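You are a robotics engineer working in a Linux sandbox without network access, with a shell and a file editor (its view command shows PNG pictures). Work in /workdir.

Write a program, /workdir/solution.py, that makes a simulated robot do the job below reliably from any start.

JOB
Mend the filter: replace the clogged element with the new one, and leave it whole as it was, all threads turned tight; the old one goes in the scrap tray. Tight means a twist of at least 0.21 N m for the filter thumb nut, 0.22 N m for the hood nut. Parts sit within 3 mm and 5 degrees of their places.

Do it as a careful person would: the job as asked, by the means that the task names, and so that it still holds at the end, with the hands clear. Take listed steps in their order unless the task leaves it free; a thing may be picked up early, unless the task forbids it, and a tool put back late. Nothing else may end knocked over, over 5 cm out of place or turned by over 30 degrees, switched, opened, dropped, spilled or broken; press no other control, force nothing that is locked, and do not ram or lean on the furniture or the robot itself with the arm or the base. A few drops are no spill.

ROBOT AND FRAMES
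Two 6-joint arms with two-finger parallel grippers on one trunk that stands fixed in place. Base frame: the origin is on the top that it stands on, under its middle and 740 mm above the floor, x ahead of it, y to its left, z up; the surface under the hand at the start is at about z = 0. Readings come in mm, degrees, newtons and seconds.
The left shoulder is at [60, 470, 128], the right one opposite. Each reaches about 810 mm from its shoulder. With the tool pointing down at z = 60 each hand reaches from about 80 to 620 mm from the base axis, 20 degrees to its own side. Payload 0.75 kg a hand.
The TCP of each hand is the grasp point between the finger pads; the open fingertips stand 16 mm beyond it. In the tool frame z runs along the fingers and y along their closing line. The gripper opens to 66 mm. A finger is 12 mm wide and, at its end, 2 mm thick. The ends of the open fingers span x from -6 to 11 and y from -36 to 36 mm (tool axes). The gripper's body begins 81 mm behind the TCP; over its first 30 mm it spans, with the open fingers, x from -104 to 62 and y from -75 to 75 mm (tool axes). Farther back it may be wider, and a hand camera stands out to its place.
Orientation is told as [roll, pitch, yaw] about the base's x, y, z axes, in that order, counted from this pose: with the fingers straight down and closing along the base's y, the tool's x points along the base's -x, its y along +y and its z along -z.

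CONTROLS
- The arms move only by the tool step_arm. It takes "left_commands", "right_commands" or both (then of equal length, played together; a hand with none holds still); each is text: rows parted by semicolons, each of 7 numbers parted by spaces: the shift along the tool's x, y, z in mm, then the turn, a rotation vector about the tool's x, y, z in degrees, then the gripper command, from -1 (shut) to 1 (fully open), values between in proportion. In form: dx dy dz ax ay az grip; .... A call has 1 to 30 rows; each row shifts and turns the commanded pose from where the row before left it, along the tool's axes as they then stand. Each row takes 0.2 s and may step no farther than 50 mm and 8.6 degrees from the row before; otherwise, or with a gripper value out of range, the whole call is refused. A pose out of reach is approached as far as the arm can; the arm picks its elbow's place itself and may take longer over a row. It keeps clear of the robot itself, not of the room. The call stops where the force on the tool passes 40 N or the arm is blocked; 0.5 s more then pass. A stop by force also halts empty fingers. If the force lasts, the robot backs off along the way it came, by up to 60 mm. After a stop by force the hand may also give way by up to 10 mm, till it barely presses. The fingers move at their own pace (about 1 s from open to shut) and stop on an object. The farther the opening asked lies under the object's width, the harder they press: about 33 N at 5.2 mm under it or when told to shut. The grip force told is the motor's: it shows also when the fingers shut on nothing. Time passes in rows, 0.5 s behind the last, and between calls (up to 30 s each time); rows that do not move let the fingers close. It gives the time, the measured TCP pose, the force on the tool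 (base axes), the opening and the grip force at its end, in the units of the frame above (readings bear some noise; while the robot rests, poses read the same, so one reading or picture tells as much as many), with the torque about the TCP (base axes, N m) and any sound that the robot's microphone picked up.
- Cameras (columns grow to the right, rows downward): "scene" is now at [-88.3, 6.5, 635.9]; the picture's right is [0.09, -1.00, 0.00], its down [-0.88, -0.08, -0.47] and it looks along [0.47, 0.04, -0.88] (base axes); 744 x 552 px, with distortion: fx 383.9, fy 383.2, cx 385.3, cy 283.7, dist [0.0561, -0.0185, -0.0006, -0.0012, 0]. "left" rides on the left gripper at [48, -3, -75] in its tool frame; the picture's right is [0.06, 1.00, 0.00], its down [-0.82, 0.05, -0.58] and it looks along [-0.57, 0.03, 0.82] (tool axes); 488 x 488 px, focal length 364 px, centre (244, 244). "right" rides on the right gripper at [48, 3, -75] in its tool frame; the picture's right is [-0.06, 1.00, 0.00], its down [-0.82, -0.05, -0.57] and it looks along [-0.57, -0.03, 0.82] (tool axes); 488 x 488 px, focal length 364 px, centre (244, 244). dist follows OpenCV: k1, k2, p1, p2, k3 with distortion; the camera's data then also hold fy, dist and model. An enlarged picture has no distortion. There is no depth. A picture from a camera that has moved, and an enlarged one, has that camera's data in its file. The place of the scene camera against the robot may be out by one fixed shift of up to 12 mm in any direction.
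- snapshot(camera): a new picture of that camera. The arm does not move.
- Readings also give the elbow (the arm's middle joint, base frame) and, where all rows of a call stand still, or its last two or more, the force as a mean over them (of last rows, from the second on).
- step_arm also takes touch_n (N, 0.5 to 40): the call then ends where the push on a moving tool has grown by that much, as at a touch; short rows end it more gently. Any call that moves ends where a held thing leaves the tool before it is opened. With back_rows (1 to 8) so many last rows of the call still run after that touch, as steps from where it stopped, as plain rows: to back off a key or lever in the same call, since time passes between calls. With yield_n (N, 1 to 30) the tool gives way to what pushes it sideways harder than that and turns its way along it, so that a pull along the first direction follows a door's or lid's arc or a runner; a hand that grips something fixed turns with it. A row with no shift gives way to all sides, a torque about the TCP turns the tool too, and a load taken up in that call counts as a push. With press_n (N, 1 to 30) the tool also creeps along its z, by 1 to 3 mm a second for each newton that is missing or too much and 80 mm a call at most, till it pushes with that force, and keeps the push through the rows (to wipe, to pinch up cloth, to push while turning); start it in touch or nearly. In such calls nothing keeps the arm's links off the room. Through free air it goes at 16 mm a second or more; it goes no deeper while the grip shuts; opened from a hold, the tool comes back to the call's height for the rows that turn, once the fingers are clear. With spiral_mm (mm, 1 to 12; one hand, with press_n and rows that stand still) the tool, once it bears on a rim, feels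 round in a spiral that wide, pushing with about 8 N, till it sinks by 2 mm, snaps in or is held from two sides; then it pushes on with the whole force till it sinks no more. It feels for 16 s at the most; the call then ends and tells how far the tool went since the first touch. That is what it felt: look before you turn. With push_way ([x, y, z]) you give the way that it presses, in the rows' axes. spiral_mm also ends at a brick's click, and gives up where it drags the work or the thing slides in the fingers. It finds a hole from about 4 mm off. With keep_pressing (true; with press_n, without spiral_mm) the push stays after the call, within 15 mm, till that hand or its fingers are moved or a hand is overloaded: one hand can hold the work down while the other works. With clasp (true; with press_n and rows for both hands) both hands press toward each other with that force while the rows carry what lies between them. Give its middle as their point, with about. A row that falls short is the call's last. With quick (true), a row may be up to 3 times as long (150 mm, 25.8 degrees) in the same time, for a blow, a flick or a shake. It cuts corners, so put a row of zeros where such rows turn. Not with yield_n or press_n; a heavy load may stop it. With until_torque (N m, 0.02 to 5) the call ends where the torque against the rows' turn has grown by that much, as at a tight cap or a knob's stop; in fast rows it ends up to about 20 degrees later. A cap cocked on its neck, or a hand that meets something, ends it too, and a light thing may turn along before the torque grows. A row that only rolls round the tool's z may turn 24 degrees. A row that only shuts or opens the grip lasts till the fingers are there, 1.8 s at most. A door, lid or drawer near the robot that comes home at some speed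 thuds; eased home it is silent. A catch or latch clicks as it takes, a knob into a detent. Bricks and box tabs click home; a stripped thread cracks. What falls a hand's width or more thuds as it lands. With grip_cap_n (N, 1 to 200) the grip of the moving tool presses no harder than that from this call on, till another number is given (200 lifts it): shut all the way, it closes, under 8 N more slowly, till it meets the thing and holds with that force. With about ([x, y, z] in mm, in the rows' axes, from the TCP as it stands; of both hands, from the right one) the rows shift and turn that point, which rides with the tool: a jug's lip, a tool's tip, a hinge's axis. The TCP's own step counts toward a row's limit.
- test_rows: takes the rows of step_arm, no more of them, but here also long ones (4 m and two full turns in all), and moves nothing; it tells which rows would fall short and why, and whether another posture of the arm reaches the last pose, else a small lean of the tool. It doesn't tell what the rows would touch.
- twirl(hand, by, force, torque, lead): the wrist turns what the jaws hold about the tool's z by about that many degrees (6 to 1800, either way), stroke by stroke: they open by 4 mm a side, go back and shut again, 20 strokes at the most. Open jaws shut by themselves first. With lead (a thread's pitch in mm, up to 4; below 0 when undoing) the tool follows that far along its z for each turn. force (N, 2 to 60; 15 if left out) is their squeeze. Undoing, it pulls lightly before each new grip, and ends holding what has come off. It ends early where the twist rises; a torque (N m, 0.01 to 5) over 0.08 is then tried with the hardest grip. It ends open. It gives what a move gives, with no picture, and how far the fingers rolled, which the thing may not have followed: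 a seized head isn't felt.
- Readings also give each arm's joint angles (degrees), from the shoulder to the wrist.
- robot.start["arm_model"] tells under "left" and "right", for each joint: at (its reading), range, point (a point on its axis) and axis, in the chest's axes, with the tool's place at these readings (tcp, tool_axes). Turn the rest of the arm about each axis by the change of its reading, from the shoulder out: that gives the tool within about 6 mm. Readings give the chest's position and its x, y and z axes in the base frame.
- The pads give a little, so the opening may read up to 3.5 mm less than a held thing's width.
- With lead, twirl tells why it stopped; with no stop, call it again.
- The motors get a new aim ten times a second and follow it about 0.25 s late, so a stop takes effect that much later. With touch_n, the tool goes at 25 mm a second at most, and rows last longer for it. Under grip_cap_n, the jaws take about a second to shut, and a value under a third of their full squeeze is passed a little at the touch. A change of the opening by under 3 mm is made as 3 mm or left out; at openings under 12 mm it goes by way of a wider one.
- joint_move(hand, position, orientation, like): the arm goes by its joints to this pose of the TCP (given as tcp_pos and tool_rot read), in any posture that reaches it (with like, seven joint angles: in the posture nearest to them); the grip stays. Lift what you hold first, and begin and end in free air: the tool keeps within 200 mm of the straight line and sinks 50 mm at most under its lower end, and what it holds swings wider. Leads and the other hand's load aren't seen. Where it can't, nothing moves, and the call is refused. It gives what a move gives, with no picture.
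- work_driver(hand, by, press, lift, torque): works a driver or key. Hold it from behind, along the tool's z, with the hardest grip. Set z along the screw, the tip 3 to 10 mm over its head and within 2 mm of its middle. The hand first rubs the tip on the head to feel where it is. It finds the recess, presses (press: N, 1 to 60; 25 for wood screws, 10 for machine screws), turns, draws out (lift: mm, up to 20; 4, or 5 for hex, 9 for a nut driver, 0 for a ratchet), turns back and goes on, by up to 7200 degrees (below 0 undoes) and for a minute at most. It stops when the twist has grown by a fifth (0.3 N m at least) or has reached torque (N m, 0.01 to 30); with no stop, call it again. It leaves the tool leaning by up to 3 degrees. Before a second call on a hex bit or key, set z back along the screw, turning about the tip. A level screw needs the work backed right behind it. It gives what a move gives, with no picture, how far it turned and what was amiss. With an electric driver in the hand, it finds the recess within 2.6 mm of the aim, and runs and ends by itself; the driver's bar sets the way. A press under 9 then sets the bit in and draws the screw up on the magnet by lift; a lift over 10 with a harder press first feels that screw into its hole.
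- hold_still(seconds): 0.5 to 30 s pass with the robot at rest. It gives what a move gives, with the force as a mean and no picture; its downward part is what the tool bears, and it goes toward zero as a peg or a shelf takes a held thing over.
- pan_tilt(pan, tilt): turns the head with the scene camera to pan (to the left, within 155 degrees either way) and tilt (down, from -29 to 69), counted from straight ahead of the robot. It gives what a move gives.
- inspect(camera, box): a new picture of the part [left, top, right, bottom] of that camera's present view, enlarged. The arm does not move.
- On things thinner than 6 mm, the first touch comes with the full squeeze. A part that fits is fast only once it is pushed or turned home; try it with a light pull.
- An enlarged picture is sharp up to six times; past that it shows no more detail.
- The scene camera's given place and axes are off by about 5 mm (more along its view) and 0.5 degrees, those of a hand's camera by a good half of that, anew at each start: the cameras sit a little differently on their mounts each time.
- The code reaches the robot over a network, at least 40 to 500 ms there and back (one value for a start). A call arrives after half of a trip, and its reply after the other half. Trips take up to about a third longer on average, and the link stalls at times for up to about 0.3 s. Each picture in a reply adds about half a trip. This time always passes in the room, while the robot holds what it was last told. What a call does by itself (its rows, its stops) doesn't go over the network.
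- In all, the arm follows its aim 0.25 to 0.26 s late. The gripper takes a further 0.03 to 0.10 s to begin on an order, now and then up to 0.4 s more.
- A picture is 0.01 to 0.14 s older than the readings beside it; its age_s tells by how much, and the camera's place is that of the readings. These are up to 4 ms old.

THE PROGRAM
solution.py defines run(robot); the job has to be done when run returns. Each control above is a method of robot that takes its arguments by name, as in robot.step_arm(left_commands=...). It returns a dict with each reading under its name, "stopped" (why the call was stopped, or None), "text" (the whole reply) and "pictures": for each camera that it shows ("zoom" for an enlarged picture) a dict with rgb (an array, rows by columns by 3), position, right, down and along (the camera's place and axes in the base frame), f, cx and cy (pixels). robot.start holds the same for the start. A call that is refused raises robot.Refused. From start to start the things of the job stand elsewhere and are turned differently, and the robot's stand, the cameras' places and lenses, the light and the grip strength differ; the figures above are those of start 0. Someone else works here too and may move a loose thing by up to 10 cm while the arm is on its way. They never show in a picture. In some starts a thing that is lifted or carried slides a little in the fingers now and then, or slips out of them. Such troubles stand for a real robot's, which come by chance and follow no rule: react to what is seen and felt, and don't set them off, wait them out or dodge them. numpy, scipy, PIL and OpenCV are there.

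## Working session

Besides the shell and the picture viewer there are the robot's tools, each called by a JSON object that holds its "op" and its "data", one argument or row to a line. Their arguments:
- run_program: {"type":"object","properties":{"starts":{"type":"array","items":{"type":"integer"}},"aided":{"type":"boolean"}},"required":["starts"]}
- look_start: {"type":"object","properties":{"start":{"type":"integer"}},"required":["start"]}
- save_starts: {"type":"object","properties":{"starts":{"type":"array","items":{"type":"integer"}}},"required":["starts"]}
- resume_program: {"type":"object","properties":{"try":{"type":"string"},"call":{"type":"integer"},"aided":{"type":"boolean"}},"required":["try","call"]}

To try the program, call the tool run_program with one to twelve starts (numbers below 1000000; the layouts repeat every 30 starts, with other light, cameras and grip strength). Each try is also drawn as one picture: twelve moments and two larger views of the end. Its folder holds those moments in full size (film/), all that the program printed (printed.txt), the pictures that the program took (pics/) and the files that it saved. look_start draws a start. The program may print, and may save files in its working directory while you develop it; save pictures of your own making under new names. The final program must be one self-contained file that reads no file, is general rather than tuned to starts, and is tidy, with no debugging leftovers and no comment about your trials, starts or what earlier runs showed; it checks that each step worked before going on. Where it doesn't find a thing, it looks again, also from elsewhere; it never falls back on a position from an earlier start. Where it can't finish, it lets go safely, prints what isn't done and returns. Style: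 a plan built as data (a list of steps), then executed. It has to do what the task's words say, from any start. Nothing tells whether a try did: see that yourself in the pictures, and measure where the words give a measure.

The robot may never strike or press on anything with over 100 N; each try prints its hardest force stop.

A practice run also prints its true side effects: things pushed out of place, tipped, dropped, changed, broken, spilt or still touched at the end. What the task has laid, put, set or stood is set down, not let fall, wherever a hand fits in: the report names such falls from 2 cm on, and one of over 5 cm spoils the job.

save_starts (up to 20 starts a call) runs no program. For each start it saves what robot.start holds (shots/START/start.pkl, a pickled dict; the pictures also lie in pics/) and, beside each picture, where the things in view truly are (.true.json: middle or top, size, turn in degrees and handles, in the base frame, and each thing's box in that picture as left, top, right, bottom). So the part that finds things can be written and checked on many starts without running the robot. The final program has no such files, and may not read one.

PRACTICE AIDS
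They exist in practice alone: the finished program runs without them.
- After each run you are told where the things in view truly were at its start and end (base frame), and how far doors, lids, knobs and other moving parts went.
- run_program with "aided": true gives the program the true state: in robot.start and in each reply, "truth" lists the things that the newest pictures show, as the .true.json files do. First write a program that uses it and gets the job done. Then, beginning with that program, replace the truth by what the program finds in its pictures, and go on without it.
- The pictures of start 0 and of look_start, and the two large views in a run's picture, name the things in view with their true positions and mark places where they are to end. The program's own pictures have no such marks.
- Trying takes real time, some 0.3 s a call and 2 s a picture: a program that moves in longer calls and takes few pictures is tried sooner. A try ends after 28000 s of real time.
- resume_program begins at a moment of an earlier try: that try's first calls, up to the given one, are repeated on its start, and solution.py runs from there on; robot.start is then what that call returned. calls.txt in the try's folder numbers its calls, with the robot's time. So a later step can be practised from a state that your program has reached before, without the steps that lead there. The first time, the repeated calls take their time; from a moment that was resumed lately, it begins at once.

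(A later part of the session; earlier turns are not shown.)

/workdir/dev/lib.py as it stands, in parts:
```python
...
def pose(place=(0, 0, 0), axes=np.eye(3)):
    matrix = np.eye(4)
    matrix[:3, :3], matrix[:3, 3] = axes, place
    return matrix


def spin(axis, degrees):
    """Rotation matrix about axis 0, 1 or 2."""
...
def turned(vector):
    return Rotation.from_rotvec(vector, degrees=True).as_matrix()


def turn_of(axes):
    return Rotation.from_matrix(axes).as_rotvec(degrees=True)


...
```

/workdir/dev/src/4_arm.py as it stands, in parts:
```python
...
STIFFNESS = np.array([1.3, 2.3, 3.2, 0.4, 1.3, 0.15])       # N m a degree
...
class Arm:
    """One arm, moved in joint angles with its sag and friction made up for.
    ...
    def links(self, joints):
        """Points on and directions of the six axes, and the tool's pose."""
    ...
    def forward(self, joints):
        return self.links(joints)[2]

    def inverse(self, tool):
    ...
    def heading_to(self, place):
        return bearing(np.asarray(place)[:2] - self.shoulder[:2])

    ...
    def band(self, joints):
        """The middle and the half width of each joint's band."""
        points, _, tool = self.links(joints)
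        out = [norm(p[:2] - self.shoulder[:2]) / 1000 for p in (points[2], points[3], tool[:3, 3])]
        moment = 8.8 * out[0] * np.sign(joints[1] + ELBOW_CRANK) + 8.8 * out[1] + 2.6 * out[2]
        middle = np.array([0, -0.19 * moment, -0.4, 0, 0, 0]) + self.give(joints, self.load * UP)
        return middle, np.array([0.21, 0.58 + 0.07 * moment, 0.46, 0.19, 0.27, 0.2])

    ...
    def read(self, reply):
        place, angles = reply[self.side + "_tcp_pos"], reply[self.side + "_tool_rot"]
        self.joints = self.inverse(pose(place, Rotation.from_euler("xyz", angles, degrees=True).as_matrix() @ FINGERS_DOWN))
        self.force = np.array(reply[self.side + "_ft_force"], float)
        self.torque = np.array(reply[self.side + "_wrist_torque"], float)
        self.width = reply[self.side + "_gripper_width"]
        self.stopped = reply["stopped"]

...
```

View /workdir/dev/m.png

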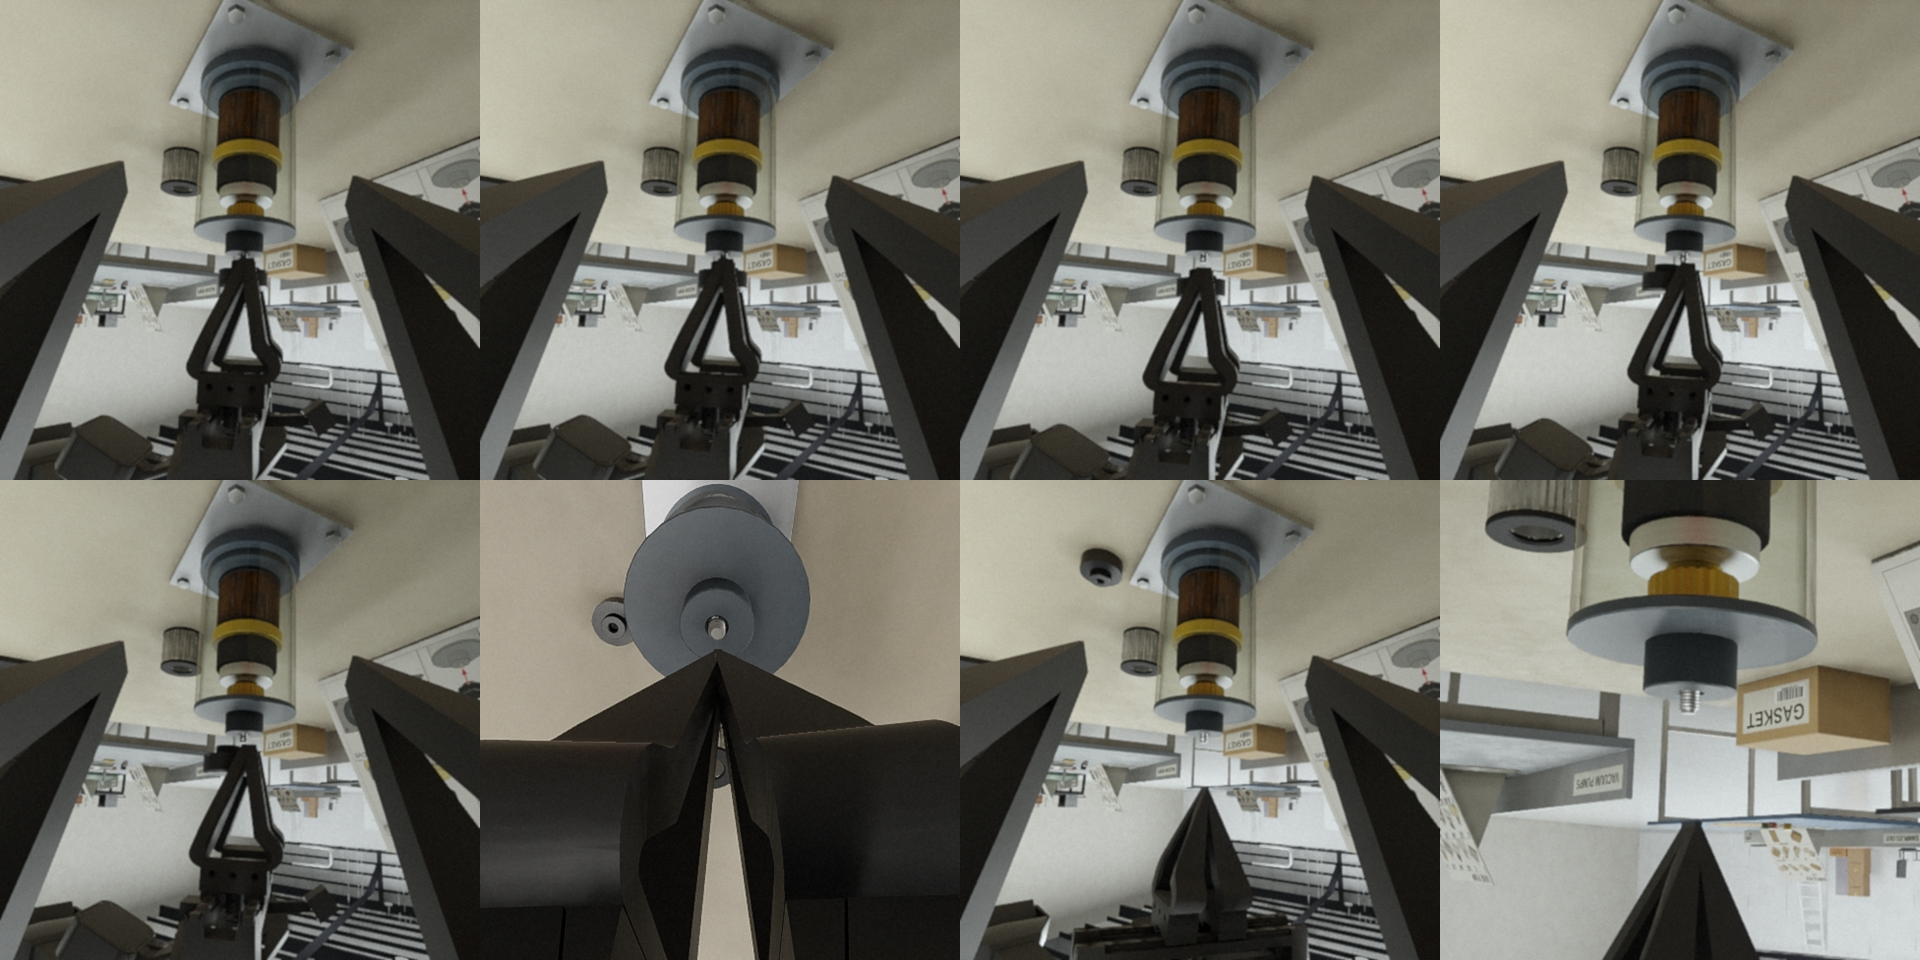

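```bash
cd /workdir/dev; cat > b1.py <<'E'
import sys,pickle; from lib import *
np.set_printoptions(precision=2,suppress=True,linewidth=220,sign=' ',floatmode='fixed')
run=sys.argv[1]; lo,hi=int(sys.argv[2]),int(sys.argv[3]); side=sys.argv[4] if len(sys.argv)>4 else 'right'
L=pickle.load(open(f'../runs/{run}/log.pkl','rb'))
class Rb: start=pickle.load(open(f'../shots/{run.split("start")[1]}/start.pkl','rb'))
A=Arm(Rb,side); cmd=A.forward(A.aim); q0=A.joints; a0=A.aim
for i,(n,k,r) in enumerate(L):
    if n!='step_arm' or side+'_commands' not in k: continue
    rows=np.array([[float(v) for v in x.split()] for x in k[side+'_commands'].split(';')])
    for x in rows: cmd=cmd@pose(x[:3],turned(x[3:6]))
    A.read(r); aim=A.inverse(cmd); q=A.joints; mid,half=A.band(q)
    P,ax,_=A.links(q); tq=np.r_[np.cross(ax[:3],P[3]-P[:3])@A.force/1000,ax[3:]@A.torque]
    st=-(tq-[0,.6,.2,0,0,0])/STIFFNESS
    if lo<=i+1<=hi: print(f'{i+1:3d} n{len(rows):2d} dA',np.clip(aim-a0,-9,9)[:5],'dq',np.clip(q-q0,-9,9)[:5],'off',(aim-q-mid)[:5],'strain',st[:5],'drift',(aim-q-mid-st)[:5])
    q0,a0=q,aim
print(half)
E
python3 b1.py 011_start0 37 92
```

```text
 37 n 1 dA [-0.12 -0.06 -0.35 -0.41  0.09] dq [-0.14 -0.17 -0.60 -0.50  0.17] off [-0.09 -0.94 -0.59 -0.01  0.10] strain [-0.29 -1.24 -0.09 -0.07 -0.25] drift [ 0.20  0.31 -0.50  0.06  0.34]
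 38 n 1 dA [-0.00  2.15  0.90  0.41  0.00] dq [-0.07 -0.15  0.03  0.32  0.01] off [-0.01  1.36  0.28  0.08  0.09] strain [-0.25  0.82  0.39  0.18  0.20] drift [ 0.24  0.53 -0.11 -0.11 -0.11]
 39 n 1 dA [ 0.29  0.26  0.22  0.00 -0.26] dq [ 0.01 -0.04  1.00 -0.01 -0.47] off [ 0.26  1.66 -0.50  0.08  0.29] strain [-0.37  1.21  0.67  0.22 -0.31] drift [ 0.63  0.45 -1.17 -0.13  0.61]
 40 n 1 dA [ 0.07  0.30 -1.26 -0.00  0.46] dq [ 0.06  0.42 -0.94  0.01  0.42] off [ 0.27  1.55 -0.82  0.08  0.34] strain [ 0.04  0.89 -0.46  0.08  0.32] drift [ 0.23  0.65 -0.36  0.00  0.03]
 42 n30 dA [ 0.05 -2.92  2.49 -0.06 -1.50] dq [ 0.17 -0.69  2.00 -0.03 -1.48] off [ 0.16 -0.68 -0.33  0.04  0.32] strain [ 0.19 -1.02  0.16 -0.15 -0.12] drift [-0.04  0.33 -0.49  0.19  0.43]
 43 n 1 dA [-0.00  0.01 -0.02  0.00  0.02] dq [ 0.01  0.02 -0.09 -0.00  0.08] off [ 0.14 -0.69 -0.27  0.04  0.26] strain [ 0.17 -1.11 -0.47 -0.10  0.21] drift [-0.02  0.41  0.21  0.14  0.05]
 44 n 1 dA [-0.22  2.15  0.11  0.00 -0.00] dq [-0.14 -0.09  0.10  0.15 -0.06] off [ 0.07  1.54 -0.25 -0.11  0.32] strain [-0.13  1.09  0.15  0.25  0.21] drift [ 0.19  0.44 -0.40 -0.36  0.11]
 45 n 1 dA [-0.00  0.17  0.00 -0.24 -0.00] dq [-0.04  0.27 -0.15 -0.12  0.26] off [ 0.11  1.44 -0.10 -0.23  0.06] strain [ 0.34  1.16 -0.16 -0.29  0.16] drift [-0.23  0.27  0.06  0.06 -0.10]
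 46 n11 dA [-0.00 -1.45  8.48 -0.05 -6.84] dq [ 0.01 -1.32  8.15 -0.25 -6.86] off [ 0.09  1.30  0.23 -0.03  0.08] strain [-0.17  1.07  0.67 -0.23 -0.26] drift [ 0.26  0.23 -0.44  0.20  0.34]
 47 n 1 dA [ 0.22 -2.23  0.63  0.05 -0.52] dq [ 0.03 -0.07  0.36  0.04 -0.15] off [ 0.28 -0.85  0.49 -0.02 -0.29] strain [ 0.53 -0.68  0.31  0.13 -0.09] drift [-0.25 -0.17  0.18 -0.15 -0.20]
 48 n 1 dA [-0.00 -0.17  0.26  0.15 -0.37] dq [ 0.09 -0.09  0.69  0.04 -0.47] off [ 0.19 -0.94  0.06  0.09 -0.19] strain [ 0.42 -1.30  0.48 -0.11 -0.30] drift [-0.23  0.37 -0.42  0.20  0.11]
 49 n 1 dA [-0.26 -0.08 -0.96  0.11  0.29] dq [-0.00 -0.04 -0.10  0.24 -0.07] off [-0.06 -0.98 -0.80 -0.04  0.17] strain [-0.26 -1.33 -0.62  0.17 -0.02] drift [ 0.19  0.35 -0.18 -0.21  0.19]
 50 n 1 dA [-0.08 -0.04 -0.33 -0.23  0.17] dq [-0.21 -0.08 -0.67 -0.02  0.19] off [ 0.07 -0.94 -0.46 -0.26  0.15] strain [-0.28 -1.49 -0.77 -0.17  0.31] drift [ 0.35  0.56  0.31 -0.09 -0.16]
 51 n 1 dA [ 0.29  2.03  0.85 -0.11  0.00] dq [ 0.08  0.06  0.31 -0.25  0.03] off [ 0.28  1.03  0.08 -0.12  0.11] strain [ 0.19  0.57  0.53  0.18 -0.18] drift [ 0.09  0.47 -0.45 -0.31  0.29]
 52 n 1 dA [ 0.05 -0.00  0.00  0.23 -0.00] dq [ 0.15 -0.09  0.16  0.00 -0.07] off [ 0.18  1.13 -0.08  0.10  0.19] strain [-0.30  0.61  0.16 -0.26  0.13] drift [ 0.48  0.51 -0.23  0.36  0.05]
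 53 n30 dA [-0.10  1.43 -8.73  0.01  6.87] dq [-0.03  1.61 -9.00  0.30  7.55] off [ 0.11  0.95  0.92 -0.19 -0.49] strain [ 0.24  1.09  0.57 -0.07 -0.18] drift [-0.14 -0.14  0.35 -0.12 -0.31]
 54 n 1 dA [ 0.00 -0.02  0.11 -0.00 -0.09] dq [ 0.05 -0.11  0.38 -0.30 -0.19] off [ 0.06  1.04  0.64  0.12 -0.39] strain [ 0.26  0.83  0.60 -0.11 -0.30] drift [-0.20  0.20  0.05  0.23 -0.09]
 55 n 1 dA [-0.14  0.00  0.59  0.14 -0.19] dq [-0.03  0.13  0.54  0.19 -0.06] off [-0.05  0.91  0.69  0.06 -0.53] strain [-0.41  0.91  0.64  0.30 -0.29] drift [ 0.37 -0.00  0.05 -0.24 -0.24]
 56 n 1 dA [-0.08 -2.01  0.05  0.00 -0.13] dq [-0.02 -0.12  0.25 -0.01 -0.22] off [-0.11 -0.98  0.49  0.07 -0.44] strain [-0.10 -0.90 -0.43 -0.07  0.23] drift [-0.01 -0.08  0.92  0.15 -0.67]
 57 n 1 dA [-0.06  0.00 -0.82 -0.00  0.40] dq [-0.17 -0.06 -0.17  0.10  0.13] off [-0.00 -0.92 -0.16 -0.03 -0.18] strain [-0.48 -1.14 -0.61  0.18  0.09] drift [ 0.48  0.22  0.45 -0.21 -0.27]
 58 n 1 dA [ 0.25  1.89 -0.00 -0.23  0.00] dq [ 0.00  0.17 -0.41 -0.31  0.24] off [ 0.25  0.80  0.25  0.05 -0.41] strain [ 0.03  0.49  0.40 -0.18 -0.26] drift [ 0.22  0.31 -0.15  0.23 -0.15]
 59 n 1 dA [ 0.10 -1.84  0.87  0.21 -0.51] dq [ 0.03 -0.04  0.88  0.21 -0.55] off [ 0.33 -1.00  0.24  0.05 -0.37] strain [ 0.12 -1.16  0.15  0.20 -0.14] drift [ 0.20  0.16  0.09 -0.15 -0.23]
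 60 n 1 dA [ 0.08 -0.06 -0.85 -0.00  0.42] dq [ 0.02 -0.10 -0.54  0.11  0.35] off [ 0.38 -0.96 -0.06 -0.06 -0.30] strain [ 0.43 -1.41 -0.75  0.20  0.31] drift [-0.05  0.45  0.69 -0.26 -0.61]
 61 n11 dA [-0.18  0.58  8.86 -0.11 -7.10] dq [ 0.05 -0.93  8.19 -0.14 -7.07] off [ 0.16  0.55  0.61 -0.03 -0.33] strain [-0.22  0.57  0.34  0.30 -0.14] drift [ 0.38 -0.01  0.27 -0.33 -0.19]
 62 n 1 dA [ 0.00 -2.07  0.46 -0.00 -0.17] dq [ 0.02 -0.10  0.14 -0.10 -0.04] off [ 0.14 -1.42  0.93  0.07 -0.47] strain [ 0.16 -1.07  0.40  0.08 -0.07] drift [-0.03 -0.35  0.53 -0.01 -0.39]
 63 n 1 dA [-0.00 -0.38  0.32  0.09 -0.14] dq [-0.00 -0.09  0.01  0.00 -0.03] off [ 0.14 -1.72  1.24  0.16 -0.58] strain [ 0.36 -1.43 -0.04 -0.01  0.24] drift [-0.22 -0.29  1.28  0.16 -0.81]
 64 n 1 dA [-0.00 -0.30  0.31  0.09 -0.11] dq [-0.02 -0.35  0.16  0.00  0.09] off [ 0.15 -1.67  1.39  0.24 -0.77] strain [ 0.24 -1.43  0.36 -0.03 -0.00] drift [-0.09 -0.24  1.03  0.28 -0.77]
 65 n 1 dA [-0.00  1.76  0.15  0.09 -0.20] dq [ 0.02 -0.08  0.93  0.20 -0.65] off [ 0.13  0.17  0.62  0.13 -0.32] strain [-0.00  0.09  0.59  0.13 -0.29] drift [ 0.13  0.08  0.03 -0.00 -0.03]
 66 n 1 dA [ 0.00  0.13 -1.19 -0.16  0.54] dq [-0.01 -0.05 -0.85  0.00  0.70] off [ 0.13  0.35  0.28 -0.04 -0.49] strain [ 0.10  0.17 -0.19 -0.09  0.02] drift [ 0.04  0.18  0.47  0.06 -0.51]
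 67 n 1 dA [-0.00  0.18  0.46 -0.11 -0.27] dq [-0.01  0.04  0.41  0.00 -0.65] off [ 0.14  0.49  0.33 -0.15 -0.11] strain [ 0.24  0.24  0.57 -0.19 -0.30] drift [-0.10  0.26 -0.24  0.04  0.19]
 68 n30 dA [ 0.01  1.33 -8.93  0.11  7.54] dq [ 0.08  0.72 -8.94 -0.07  7.66] off [ 0.07  1.09  0.34  0.02 -0.24] strain [ 0.28  0.72  0.05  0.14  0.15] drift [-0.20  0.37  0.29 -0.12 -0.38]
 69 n 1 dA [ 0.00 -0.02  0.11  0.00 -0.09] dq [-0.01  0.12 -0.19 -0.06  0.16] off [ 0.09  0.96  0.63  0.08 -0.49] strain [-0.02  0.76 -0.16 -0.23  0.25] drift [ 0.11  0.20  0.79  0.31 -0.74]
 70 n 5 dA [ 0.06  0.64 -0.36 -0.01 -0.03] dq [-0.02  0.54  0.04  0.01 -0.22] off [ 0.17  1.07  0.23  0.06 -0.30] strain [ 0.59  1.19 -0.38 -0.24  0.31] drift [-0.42 -0.11  0.62  0.30 -0.61]
 71 n 1 dA [-0.21  0.22  0.50  0.00  0.00] dq [-0.03  0.05  0.62  0.10 -0.27] off [-0.01  1.24  0.11 -0.04 -0.04] strain [-0.17  1.04  0.63  0.18 -0.26] drift [ 0.16  0.21 -0.52 -0.22  0.23]
 72 n 1 dA [-0.00  0.17 -0.70 -0.11  0.21] dq [ 0.06  0.53 -1.10 -0.08  0.72] off [-0.07  0.89  0.52 -0.07 -0.55] strain [-0.04  0.85  0.16  0.11 -0.24] drift [-0.03  0.04  0.36 -0.18 -0.31]
 73 n 1 dA [-0.09 -2.25  0.67 -0.00 -0.51] dq [-0.12 -0.03  0.09  0.07 -0.37] off [-0.04 -1.33  1.09 -0.14 -0.68] strain [-0.22 -0.90  0.01 -0.18 -0.21] drift [ 0.18 -0.42  1.08  0.04 -0.47]
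 74 n 1 dA [ 0.19 -0.32  0.53 -0.10 -0.14] dq [ 0.04 -0.16  0.54 -0.01 -0.17] off [ 0.11 -1.49  1.08 -0.22 -0.65] strain [ 0.16 -1.20  0.38 -0.26 -0.28] drift [-0.05 -0.29  0.70  0.04 -0.37]
 75 n 1 dA [ 0.00 -0.16  0.00 -0.08 -0.00] dq [-0.04 -0.02 -0.08 -0.33  0.05] off [ 0.15 -1.63  1.17  0.02 -0.71] strain [ 0.24 -1.30  0.04 -0.18 -0.19] drift [-0.09 -0.34  1.13  0.20 -0.52]
 76 n 1 dA [-0.00 -0.14  0.07  0.31 -0.00] dq [ 0.01 -0.38  0.37  0.03 -0.43] off [ 0.14 -1.40  0.87  0.30 -0.27] strain [ 0.32 -0.99  0.50  0.23 -0.29] drift [-0.18 -0.41  0.38  0.07  0.02]
 77 n 1 dA [-0.00  2.18 -0.42  0.21  0.33] dq [-0.02 -0.16  0.53  0.38 -0.03] off [ 0.16  0.94 -0.08  0.13  0.08] strain [ 0.34  0.39  0.53  0.17 -0.30] drift [-0.18  0.55 -0.62 -0.04  0.38]
 78 n 1 dA [ 0.04  0.40 -0.83 -0.25  0.43] dq [-0.02  0.06 -0.04  0.09  0.03] off [ 0.22  1.29 -0.87 -0.20  0.48] strain [ 0.04  0.79 -0.43  0.16  0.32] drift [ 0.18  0.50 -0.44 -0.37  0.16]
 79 n 1 dA [ 0.06  0.34 -0.79 -0.26  0.40] dq [ 0.06 -0.11  0.16 -0.32 -0.12] off [ 0.22  1.74 -1.82 -0.15  1.00] strain [ 0.02  0.61 -0.27 -0.24  0.09] drift [ 0.19  1.13 -1.55  0.09  0.92]
 80 n 1 dA [-0.00  0.45 -0.95  0.00  0.52] dq [ 0.00  0.54 -1.91 -0.06  1.10] off [ 0.21  1.66 -0.86 -0.09  0.43] strain [ 0.14  0.85 -0.45 -0.17  0.31] drift [ 0.07  0.80 -0.41  0.08  0.12]
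 81 n11 dA [-0.00 -1.43  9.00  0.21 -7.60] dq [ 0.04 -1.13  9.00  0.14 -6.99] off [ 0.17  1.36  0.20 -0.01 -0.18] strain [ 0.02  1.02  0.66  0.18 -0.29] drift [ 0.15  0.34 -0.46 -0.19  0.11]
 82 n 1 dA [-0.18 -2.51  0.18  0.00 -0.74] dq [-0.05  0.00  0.08  0.14 -0.12] off [ 0.03 -1.15  0.31 -0.15 -0.81] strain [-0.24 -1.02 -0.31 -0.21 -0.26] drift [ 0.27 -0.13  0.61  0.06 -0.55]
 83 n 1 dA [-0.00 -0.41  0.10 -0.22 -0.62] dq [ 0.03 -0.15  0.12 -0.18 -0.66] off [ 0.01 -1.42  0.29 -0.20 -0.77] strain [-0.31 -1.14 -0.18  0.01 -0.31] drift [ 0.32 -0.28  0.47 -0.21 -0.46]
 84 n 1 dA [ 0.00 -0.26  0.00 -0.00 -0.00] dq [-0.05 -0.25 -0.11  0.05 -0.30] off [ 0.06 -1.43  0.40 -0.25 -0.46] strain [-0.14 -1.27 -0.34  0.03  0.17] drift [ 0.20 -0.17  0.73 -0.28 -0.63]
 85 n 1 dA [ 0.00 -0.00  0.09 -0.00  0.68] dq [ 0.04 -0.63  0.43 -0.21 -0.04] off [ 0.02 -0.81  0.07 -0.04  0.25] strain [ 0.08 -1.49  0.13 -0.19  0.27] drift [-0.06  0.67 -0.07  0.15 -0.02]
 86 n 1 dA [-0.00  2.67 -0.70  0.18  0.38] dq [-0.04  0.16 -0.21  0.19  0.51] off [ 0.06  1.69 -0.42 -0.05  0.12] strain [-0.11  1.02 -0.11  0.24  0.04] drift [ 0.16  0.67 -0.31 -0.28  0.08]
 87 n 1 dA [-0.00  0.45 -0.12  0.00 -0.53] dq [ 0.01  0.96 -0.66  0.02  0.06] off [ 0.05  1.20  0.11 -0.07 -0.46] strain [ 0.22  0.97 -0.51  0.24  0.15] drift [-0.17  0.24  0.63 -0.30 -0.62]
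 88 n 1 dA [ 0.00 -2.49  0.78  0.00 -0.19] dq [-0.01 -0.04  0.15  0.05 -0.19] off [ 0.06 -1.25  0.74 -0.12 -0.46] strain [ 0.05 -1.30  0.30 -0.16 -0.10] drift [ 0.00  0.05  0.44  0.04 -0.36]
 89 n 1 dA [-0.00 -0.46  0.38 -0.08 -0.00] dq [-0.00 -0.18  0.00 -0.03  0.04] off [ 0.06 -1.53  1.12 -0.16 -0.50] strain [-0.29 -1.46  0.10 -0.12  0.14] drift [ 0.35 -0.07  1.02 -0.04 -0.63]
 90 n 1 dA [-0.00 -0.28  0.38 -0.00  0.00] dq [ 0.02 -0.49  0.56 -0.05  0.01] off [ 0.04 -1.32  0.94 -0.11 -0.51] strain [-0.44 -1.35  0.42 -0.15 -0.13] drift [ 0.48  0.03  0.52  0.05 -0.38]
 91 n 1 dA [ 0.00  2.28 -0.58 -0.00  0.00] dq [ 0.01 -0.08  0.22 -0.04 -0.27] off [ 0.02  1.04  0.14 -0.07 -0.24] strain [-0.22  0.90  0.37  0.04 -0.24] drift [ 0.24  0.14 -0.23 -0.11 -0.00]
 92 n 5 dA [ 0.13 -1.21  0.57 -0.04  0.21] dq [-0.03 -0.03  0.11 -0.02  0.14] off [ 0.18 -0.14  0.61 -0.10 -0.17] strain [ 0.16 -0.13  0.83 -0.43 -0.36] drift [ 0.01 -0.01 -0.22  0.33  0.18]
[ 0.21  1.13  0.46  0.19  0.27  0.20]
```

```bash
cd /workdir/dev; cat > b2.py <<'E'
import sys,pickle; from lib import *
np.set_printoptions(precision=1,suppress=True,linewidth=220,sign=' ',floatmode='fixed',formatter={'float':lambda v:f'{v:5.1f}'})
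run=sys.argv[1]; lo,hi=int(sys.argv[2]),int(sys.argv[3]); side=sys.argv[4] if len(sys.argv)>4 else 'right'
L=pickle.load(open(f'../runs/{run}/log.pkl','rb'))
class Rb: start=pickle.load(open(f'../shots/{run.split("start")[1]}/start.pkl','rb'))
A=Arm(Rb,side); cmd=A.forward(A.aim); out=[]
for i,(n,k,r) in enumerate(L):
    if n!='step_arm' or side+'_commands' not in k: continue
    rows=np.array([[float(v) for v in x.split()] for x in k[side+'_commands'].split(';')]); c0=cmd
    for x in rows: cmd=cmd@pose(x[:3],turned(x[3:6]))
    A.read(r); aim=A.inverse(cmd); q=A.joints; mid,half=A.band(q)
    P,ax,_=A.links(q); tq=np.r_[np.cross(ax[:3],P[3]-P[:3])@A.force/1000,ax[3:]@A.torque]
    st=-(tq-[0,.6,.2,0,0,0])/STIFFNESS
    real=A.forward(q+mid+st); H=spin(2,A.heading_to(cmd[:3,3])).T
    if lo<=i+1<=hi: print(f'{i+1:3d} n{len(rows):2d} t{r["clock"]:6.1f} step',H@(cmd-c0)[:3,3],'last',rows[-1,:3],'real-believed',H@(real-cmd)[:3,3],H@turn_of(real[:3,:3]@cmd[:3,:3].T), 'cmd', H@(cmd[:3,3]-[270,0,0]))
E
python3 b2.py 011_start0 37 135
```

```text
 37 n 1 t  87.7 step [  0.3  -2.5   2.2] last [ -0.3  -2.4  -2.3] real-believed [ -0.4  -2.0   0.2] [ -0.1  -0.1  -0.3] cmd [ -4.1  -4.4 233.0]
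 38 n 1 t  88.8 step [  1.6   1.4 -23.7] last [ -0.7   0.7  23.8] real-believed [ -1.4  -1.7   4.2] [  0.1  -0.3  -0.0] cmd [ -2.5  -3.1 209.3]
 39 n 1 t  89.9 step [  0.8   2.6  -3.5] last [ -0.8   2.4   3.5] real-believed [ -1.2  -5.2  -1.9] [  0.1   0.1  -0.8] cmd [ -1.7  -0.5 205.9]
 40 n 1 t  91.0 step [  1.6   0.6   3.6] last [ -1.5   0.8  -3.7] real-believed [ -1.7  -2.0   4.0] [ -0.0  -0.3  -0.3] cmd [ -0.1   0.1 209.5]
 42 n30 t  98.5 step [ -4.7   0.3  13.4] last [ -0.0  -0.0   0.0] real-believed [ -0.1  -0.3   0.5] [ -0.2  -0.3   0.1] cmd [ -4.8   0.5 222.9]
 43 n 1 t  99.6 step [  0.0  -0.0   0.1] last [  0.0   0.0  -0.1] real-believed [ -0.1  -0.2   4.8] [ -0.1  -0.7  -0.2] cmd [ -4.8   0.5 223.0]
 44 n 1 t 100.7 step [  2.9  -2.0 -19.8] last [  0.7   3.5  19.7] real-believed [ -1.1  -0.5   2.0] [  0.4  -0.2   0.3] cmd [ -1.8  -1.5 203.2]
 45 n 1 t 101.8 step [  0.2  -0.8  -1.5] last [ -0.2   0.9   1.5] real-believed [ -0.6   1.9   2.7] [ -0.1  -0.2   0.2] cmd [ -1.6  -2.3 201.7]
 46 n11 t 104.9 step [ -0.3  -0.1 -30.8] last [  0.7   1.2  21.5] real-believed [ -0.3  -3.0  -0.3] [ -0.2  -0.1  -0.1] cmd [ -1.9  -2.4 171.0]
 47 n 1 t 106.0 step [ -2.0   2.2  16.6] last [ -0.7  -3.5 -16.5] real-believed [ -0.0   2.7  -0.6] [  0.2   0.2   0.2] cmd [ -3.9  -0.2 187.6]
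 48 n 1 t 107.1 step [  0.4   0.5   0.2] last [  0.6  -0.3  -0.1] real-believed [ -1.2   1.4   1.0] [ -0.2  -0.0   0.0] cmd [ -3.5   0.3 187.8]
 49 n 1 t 108.1 step [  1.6  -2.0   5.8] last [  0.6   2.4  -5.8] real-believed [ -0.2  -1.0   2.3] [  0.2  -0.4   0.0] cmd [ -1.9  -1.7 193.6]
 50 n 1 t 109.2 step [  0.3  -1.5   2.1] last [ -0.4   1.4  -2.1] real-believed [ -0.4  -2.8   6.7] [  0.1  -0.7  -0.3] cmd [ -1.7  -3.2 195.6]
 51 n 1 t 110.3 step [ -0.4   2.2 -22.7] last [ -0.4  -2.0  22.7] real-believed [ -0.7   0.2   1.9] [  0.3  -0.3  -0.0] cmd [ -2.1  -1.0 172.9]
 52 n 1 t 111.4 step [  0.0   1.3   0.0] last [  0.6  -1.1   0.0] real-believed [ -1.0  -5.5   3.3] [ -0.4  -0.3  -0.8] cmd [ -2.1   0.3 173.0]
 53 n30 t 118.3 step [  0.8  -1.0  32.3] last [  0.3  -0.1   2.5] real-believed [ -0.1   1.6   0.5] [  0.1   0.1  -0.1] cmd [ -1.4  -0.7 205.2]
 54 n 1 t 119.4 step [  0.0   0.0  -0.4] last [ -0.0  -0.0   0.4] real-believed [ -0.5   1.0   2.0] [ -0.2  -0.2   0.1] cmd [ -1.3  -0.7 204.8]
 55 n 1 t 120.5 step [ -0.7  -0.8  -3.0] last [  0.7  -0.9   3.0] real-believed [ -0.7  -2.5   0.3] [  0.2   0.2  -0.4] cmd [ -2.1  -1.5 201.8]
 56 n 1 t 121.6 step [ -2.6  -0.7  17.6] last [  2.8  -0.1 -17.6] real-believed [ -0.2  -0.4   4.0] [ -0.1  -0.2  -0.1] cmd [ -4.6  -2.2 219.5]
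 57 n 1 t 122.7 step [  0.4  -0.6   4.2] last [ -0.5  -0.4  -4.2] real-believed [ -0.4  -3.6   4.3] [  0.2  -0.4  -0.0] cmd [ -4.2  -2.8 223.7]
 58 n 1 t 123.8 step [  2.9   1.4 -16.9] last [ -2.3   0.8  17.1] real-believed [ -1.3  -2.7   2.0] [ -0.2  -0.0  -0.1] cmd [ -1.4  -1.4 206.7]
 59 n 1 t 125.0 step [ -2.9   1.7  12.0] last [  2.9   2.1 -12.0] real-believed [ -0.9  -1.3   1.9] [  0.1  -0.0  -0.2] cmd [ -4.3   0.4 218.7]
 60 n 1 t 126.1 step [  0.3   0.7   4.9] last [ -0.4   0.8  -4.9] real-believed [ -1.5   1.4   7.6] [  0.2  -0.6   0.6] cmd [ -4.0   1.0 223.6]
 61 n11 t 129.2 step [  2.7  -1.9 -50.9] last [ -0.8  -0.6  18.2] real-believed [  0.2  -2.3   1.3] [  0.3  -0.1  -0.5] cmd [ -1.3  -0.9 172.7]
 62 n 1 t 130.3 step [ -2.7   0.0  16.1] last [  2.8   0.6 -16.1] real-believed [  0.5   0.3  -0.4] [  0.0   0.2  -0.2] cmd [ -3.9  -0.8 188.8]
 63 n 1 t 131.4 step [ -0.9   0.3   1.7] last [  0.8   0.4  -1.7] real-believed [  1.1   1.4   4.1] [ -0.2  -0.2  -0.1] cmd [ -4.8  -0.5 190.5]
 64 n 1 t 132.5 step [ -0.8   0.3   1.0] last [  0.8   0.4  -1.0] real-believed [  0.5  -0.2   3.2] [ -0.3  -0.0  -0.3] cmd [ -5.6  -0.2 191.5]
 65 n 1 t 133.6 step [  2.0   0.3 -16.5] last [ -1.5  -0.3  16.5] real-believed [ -0.1  -1.1   0.8] [ -0.0  -0.1  -0.5] cmd [ -3.6   0.1 175.1]
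 66 n 1 t 134.8 step [  1.7  -0.6   5.0] last [ -1.7  -0.4  -5.0] real-believed [ -0.6  -0.5   4.1] [ -0.1  -0.1  -0.4] cmd [ -1.9  -0.5 180.1]
 67 n 1 t 135.9 step [ -0.2  -0.4  -4.0] last [  0.3  -0.5   4.0] real-believed [ -0.3   0.7   1.0] [ -0.0  -0.2  -0.1] cmd [ -2.1  -0.9 176.1]
 68 n30 t 142.8 step [ -1.2   0.4  34.3] last [ -0.9  -0.5   1.4] real-believed [ -1.2   2.2   4.8] [  0.1  -0.3   0.4] cmd [ -3.4  -0.5 210.4]
 69 n 1 t 143.9 step [  0.0   0.0  -0.4] last [  0.0   0.0   0.4] real-believed [ -1.1  -2.1   5.8] [ -0.3  -0.2  -0.3] cmd [ -3.3  -0.5 210.0]
 70 n 5 t 145.8 step [  1.8   0.5  -3.9] last [  0.7  -1.8  -0.4] real-believed [ -0.6   2.8   2.1] [ -0.3   0.1   0.2] cmd [ -1.5  -0.0 206.1]
 71 n 1 t 146.9 step [ -0.9  -1.9  -4.5] last [ -1.8   1.3   4.5] real-believed [ -0.7  -0.7  -0.8] [  0.2   0.1   0.2] cmd [ -2.4  -1.9 201.5]
 72 n 1 t 148.0 step [  1.1  -0.4   2.0] last [  0.8   0.8  -2.0] real-believed [ -0.3   0.9   2.2] [  0.2  -0.1   0.2] cmd [ -1.3  -2.3 203.6]
 73 n 1 t 149.1 step [ -3.0  -0.7  16.7] last [ -2.9  -1.4 -16.7] real-believed [  1.4  -1.8   1.7] [ -0.1  -0.2  -0.0] cmd [ -4.3  -3.0 220.3]
 74 n 1 t 150.2 step [ -1.2   1.4   0.1] last [ -0.4  -1.8  -0.1] real-believed [  0.7   0.3   1.0] [ -0.0  -0.0   0.1] cmd [ -5.5  -1.6 220.4]
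 75 n 1 t 151.2 step [ -0.3  -0.3   1.4] last [ -0.3   0.1  -1.5] real-believed [  1.2   0.1   2.8] [ -0.2  -0.3   0.2] cmd [ -5.8  -1.9 221.9]
 76 n 1 t 152.3 step [ -0.4   1.1   0.9] last [  0.2  -1.1  -0.9] real-believed [  1.6   1.4  -1.7] [ -0.1   0.0   0.5] cmd [ -6.2  -0.8 222.8]
 77 n 1 t 153.4 step [  3.1   0.7 -17.2] last [  2.3   1.2  17.3] real-believed [ -0.9   1.8   1.8] [  0.0  -0.3  -0.0] cmd [ -3.1  -0.1 205.5]
 78 n 1 t 154.5 step [  1.0  -0.5   0.6] last [  0.6   0.9  -0.6] real-believed [ -1.1  -0.4   2.3] [  0.4  -0.2   0.0] cmd [ -2.1  -0.6 206.1]
 79 n 1 t 155.6 step [  0.9  -0.4   0.9] last [  0.6   0.7  -0.9] real-believed [ -1.9  -2.0   2.2] [ -0.1  -0.5  -0.7] cmd [ -1.2  -1.0 207.0]
 80 n 1 t 156.7 step [  1.0  -0.0   0.8] last [  0.8   0.5  -0.8] real-believed [ -1.7  -0.9   5.1] [ -0.1  -0.5   0.1] cmd [ -0.3  -1.0 207.8]
 81 n11 t 159.8 step [ -2.6   0.9 -41.0] last [  0.7   1.4  23.2] real-believed [ -1.3  -0.7   0.7] [  0.2   0.0  -0.1] cmd [ -2.8  -0.1 166.8]
 82 n 1 t 160.9 step [ -0.1  -1.6  21.5] last [ -1.1   0.4 -21.5] real-believed [ -0.0  -2.6   2.0] [ -0.1   0.1  -0.1] cmd [ -3.0  -1.7 188.3]
 83 n 1 t 162.0 step [  1.4  -0.8   3.2] last [  1.0   1.3  -3.2] real-believed [  0.0  -2.1  -0.0] [  0.2   0.3  -0.0] cmd [ -1.5  -2.5 191.5]
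 84 n 1 t 163.1 step [ -0.3   0.0   2.3] last [ -0.1  -0.2  -2.4] real-believed [  0.0  -0.9   2.4] [  0.3   0.0   0.2] cmd [ -1.8  -2.5 193.8]
 85 n 1 t 164.2 step [ -2.6   0.0  -0.6] last [ -2.3  -1.3   0.5] real-believed [ -1.0   0.1   5.6] [ -0.2  -0.6   0.0] cmd [ -4.5  -2.5 193.3]
 86 n 1 t 165.3 step [  3.3   0.6 -20.2] last [  2.3   1.3  20.3] real-believed [ -1.2  -0.5   4.5] [  0.3  -0.4  -0.1] cmd [ -1.2  -1.9 173.1]
 87 n 1 t 166.4 step [  2.5  -0.0  -3.5] last [  2.2   1.4   3.4] real-believed [ -0.5   2.6   5.4] [  0.3  -0.3   0.3] cmd [  1.3  -1.9 169.6]
 88 n 1 t 167.4 step [ -3.8   0.1  18.3] last [ -3.1  -2.5 -18.3] real-believed [ -0.1  -0.2   2.8] [ -0.0  -0.1   0.1] cmd [ -2.5  -1.9 187.9]
 89 n 1 t 168.6 step [ -1.6  -0.2   2.1] last [ -1.4  -0.6  -2.1] real-believed [  0.7  -3.0   4.7] [  0.0  -0.3  -0.3] cmd [ -4.1  -2.1 190.0]
 90 n 1 t 169.6 step [ -1.4   0.0   0.5] last [ -1.2  -0.7  -0.5] real-believed [  0.1  -4.4   3.0] [ -0.1  -0.2  -0.2] cmd [ -5.4  -2.1 190.5]
 91 n 1 t 170.7 step [  3.8  -0.0 -17.3] last [  2.6   2.2  17.4] real-believed [ -0.8  -1.8   0.1] [  0.1   0.1   0.0] cmd [ -1.6  -2.1 173.1]
 92 n 5 t 172.6 step [ -3.5   1.1   7.8] last [  0.0  -0.0   0.0] real-believed [ -0.0  -1.3  -1.3] [ -0.3   0.1  -0.1] cmd [ -5.1  -1.1 181.0]
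 94 n 2 t 174.5 step [  0.0   0.0   0.0] last [ -0.0   0.0   0.0] real-believed [  0.6  -2.2   5.4] [ -0.2  -0.9  -0.2] cmd [ -5.1  -1.1 181.0]
 95 n 2 t 175.8 step [  0.0   0.0   0.0] last [  0.0   0.0   0.0] real-believed [  0.4  -1.7   0.3] [ -0.6  -0.4   0.3] cmd [ -5.1  -1.1 181.0]
 96 n 2 t 177.1 step [  0.0   0.0   0.0] last [  0.0   0.0   0.0] real-believed [  0.8  -2.1   4.9] [ -0.1  -0.9  -0.2] cmd [ -5.1  -1.1 181.0]
 97 n 2 t 178.4 step [  0.0   0.0   0.0] last [  0.0   0.0   0.0] real-believed [  1.1  -1.0   4.9] [ -0.0  -1.0  -0.1] cmd [ -5.1  -1.1 181.0]
 98 n 2 t 179.7 step [  0.0   0.0   0.0] last [  0.0   0.0   0.0] real-believed [  0.9  -1.8   7.5] [  0.8  -1.1  -0.0] cmd [ -5.1  -1.1 181.0]
 99 n 2 t 180.9 step [  0.0   0.0   0.0] last [  0.0   0.0   0.0] real-believed [  1.1  -1.7   8.5] [  0.8  -1.3  -0.3] cmd [ -5.1  -1.1 181.0]
100 n 2 t 182.2 step [  0.0   0.0   0.0] last [ -0.0  -0.0   0.0] real-believed [  0.3   1.8   1.3] [ -0.2  -0.6   0.4] cmd [ -5.1  -1.1 181.0]
101 n 2 t 183.5 step [  0.0   0.0   0.0] last [ -0.0   0.0   0.0] real-believed [  0.2  -2.4  -4.1] [ -0.0   0.2   0.0] cmd [ -5.1  -1.1 181.0]
102 n 2 t 184.8 step [  0.0   0.0   0.0] last [  0.0   0.0   0.0] real-believed [  1.8  -1.1   7.6] [  0.5  -1.1  -0.1] cmd [ -5.1  -1.1 181.0]
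103 n 2 t 186.1 step [  0.0   0.0   0.0] last [  0.0   0.0   0.0] real-believed [  1.2  -0.2   8.0] [  0.2  -1.5   0.1] cmd [ -5.1  -1.1 181.0]
104 n 2 t 187.4 step [  0.0   0.0   0.0] last [  0.0   0.0   0.0] real-believed [  1.2   3.9   4.6] [  0.3  -0.6   0.6] cmd [ -5.1  -1.1 181.0]
105 n 2 t 188.9 step [  0.0   0.0   0.0] last [  0.0  -0.0   0.0] real-believed [  1.8  -3.7  10.9] [  0.2  -1.5  -0.1] cmd [ -5.1  -1.1 181.0]
107 n30 t 196.3 step [  0.0   0.0   0.0] last [  0.0  -0.0   0.0] real-believed [ -0.4  -3.9   3.4] [ -0.3  -0.1  -0.8] cmd [ -5.1  -1.1 181.0]
108 n 3 t 197.8 step [  0.0   0.0   0.0] last [  0.0  -0.0   0.0] real-believed [  0.1   0.3  -1.6] [  0.1   0.5  -0.4] cmd [ -5.1  -1.1 181.0]
110 n 5 t 200.3 step [ -0.0   0.4  -0.3] last [ -0.0  -0.0  -1.3] real-believed [  1.7  -2.1   6.9] [ -0.5  -1.1  -0.2] cmd [ -5.1  -0.6 180.7]
112 n 5 t 202.8 step [ -0.7  -0.0   1.4] last [  0.0   0.0  -0.0] real-believed [ -0.6  -1.0   0.5] [ -0.2   0.0  -0.1] cmd [ -5.8  -0.6 182.0]
113 n30 t 209.7 step [  0.0   0.0   0.0] last [  0.0   0.0   0.0] real-believed [  0.5  -4.1   1.2] [  0.3  -0.1   0.3] cmd [ -5.8  -0.6 182.0]
114 n 8 t 212.4 step [  0.0   0.0   0.0] last [  0.0   0.0   0.0] real-believed [ -0.2  -1.0  -0.6] [  0.1   0.2   0.4] cmd [ -5.8  -0.6 182.0]
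115 n 1 t 213.4 step [  0.6   0.0   6.7] last [  0.5   0.1  -6.7] real-believed [ -0.5  -0.9   1.4] [  0.4   0.1   0.3] cmd [ -5.3  -0.6 188.8]
116 n 1 t 214.5 step [  3.0  -0.0   4.1] last [  2.7   1.4  -4.0] real-believed [  0.0   0.9   2.1] [  0.2   0.0   0.8] cmd [ -2.3  -0.7 192.8]
117 n 1 t 215.6 step [  1.2  -0.0   0.7] last [  1.0   0.6  -0.6] real-believed [ -0.3  -0.0   1.8] [  0.2  -0.1   0.5] cmd [ -1.1  -0.7 193.5]
118 n 1 t 216.7 step [ -0.3  -0.0 -18.2] last [ -1.2  -0.0  18.2] real-believed [ -0.1  -0.7   3.7] [ -0.1  -0.3   0.6] cmd [ -1.4  -0.7 175.3]
119 n 5 t 218.6 step [ -0.5  -0.3   7.6] last [ -0.0   0.0   0.0] real-believed [  0.5  -3.3   2.1] [ -0.7  -0.3   0.4] cmd [ -1.9  -1.0 182.8]
120 n30 t 225.5 step [  0.0   0.0   0.0] last [ -0.0   0.0   0.0] real-believed [ -1.3   0.2   2.9] [ -0.0   0.0   0.1] cmd [ -1.9  -1.0 182.8]
121 n 8 t 228.0 step [  0.0   0.0   0.0] last [ -0.0   0.0   0.0] real-believed [ -0.4  -1.9   1.1] [  0.1  -0.1  -0.1] cmd [ -1.9  -1.0 182.8]
123 n 5 t 230.5 step [  0.4  -0.3  -0.1] last [ -0.0  -0.0  -1.3] real-believed [  0.1   1.3   2.7] [ -0.4  -0.2   0.2] cmd [ -1.6  -1.3 182.7]
125 n 5 t 232.9 step [ -0.5   0.1   1.2] last [  0.0  -0.0   0.0] real-believed [ -0.9  -0.8   3.4] [ -0.2  -0.1  -0.1] cmd [ -2.1  -1.2 184.0]
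126 n30 t 239.8 step [  0.0   0.0   0.0] last [  0.0   0.0   0.0] real-believed [ -0.9  -1.5   3.8] [ -0.2  -0.1  -0.1] cmd [ -2.1  -1.2 184.0]
127 n 8 t 242.3 step [  0.0   0.0   0.0] last [  0.0  -0.0   0.0] real-believed [ -0.2   3.0   4.2] [ -0.0  -0.5   0.5] cmd [ -2.1  -1.2 184.0]
128 n 1 t 243.4 step [ -0.8  -0.3   6.5] last [ -0.8  -0.3  -6.5] real-believed [  0.2   3.0  -0.1] [ -0.0   0.1   0.3] cmd [ -2.9  -1.5 190.5]
129 n 1 t 244.5 step [ -1.2   0.3   2.0] last [ -0.8  -0.9  -2.0] real-believed [  0.3  -3.0   0.6] [  0.3  -0.0  -0.4] cmd [ -4.2  -1.2 192.5]
130 n 5 t 246.4 step [  1.1   0.9  -8.9] last [ -0.0   0.0   0.0] real-believed [  0.4  -1.9   5.4] [ -0.1  -0.8  -0.5] cmd [ -3.1  -0.3 183.5]
131 n30 t 253.2 step [  0.0   0.0   0.0] last [  0.0   0.0   0.0] real-believed [  0.5   1.1  -0.7] [ -0.1  -0.0   0.0] cmd [ -3.1  -0.3 183.5]
132 n 8 t 255.8 step [  0.0   0.0   0.0] last [ -0.0  -0.0  -0.0] real-believed [  0.0   0.4   9.8] [  0.5  -1.3   0.1] cmd [ -3.1  -0.3 183.5]
134 n 5 t 258.3 step [  0.7  -0.6  -0.6] last [ -0.0  -0.0  -1.3] real-believed [  0.6  -5.1   3.4] [ -0.6  -0.5  -0.3] cmd [ -2.4  -1.0 183.0]
```

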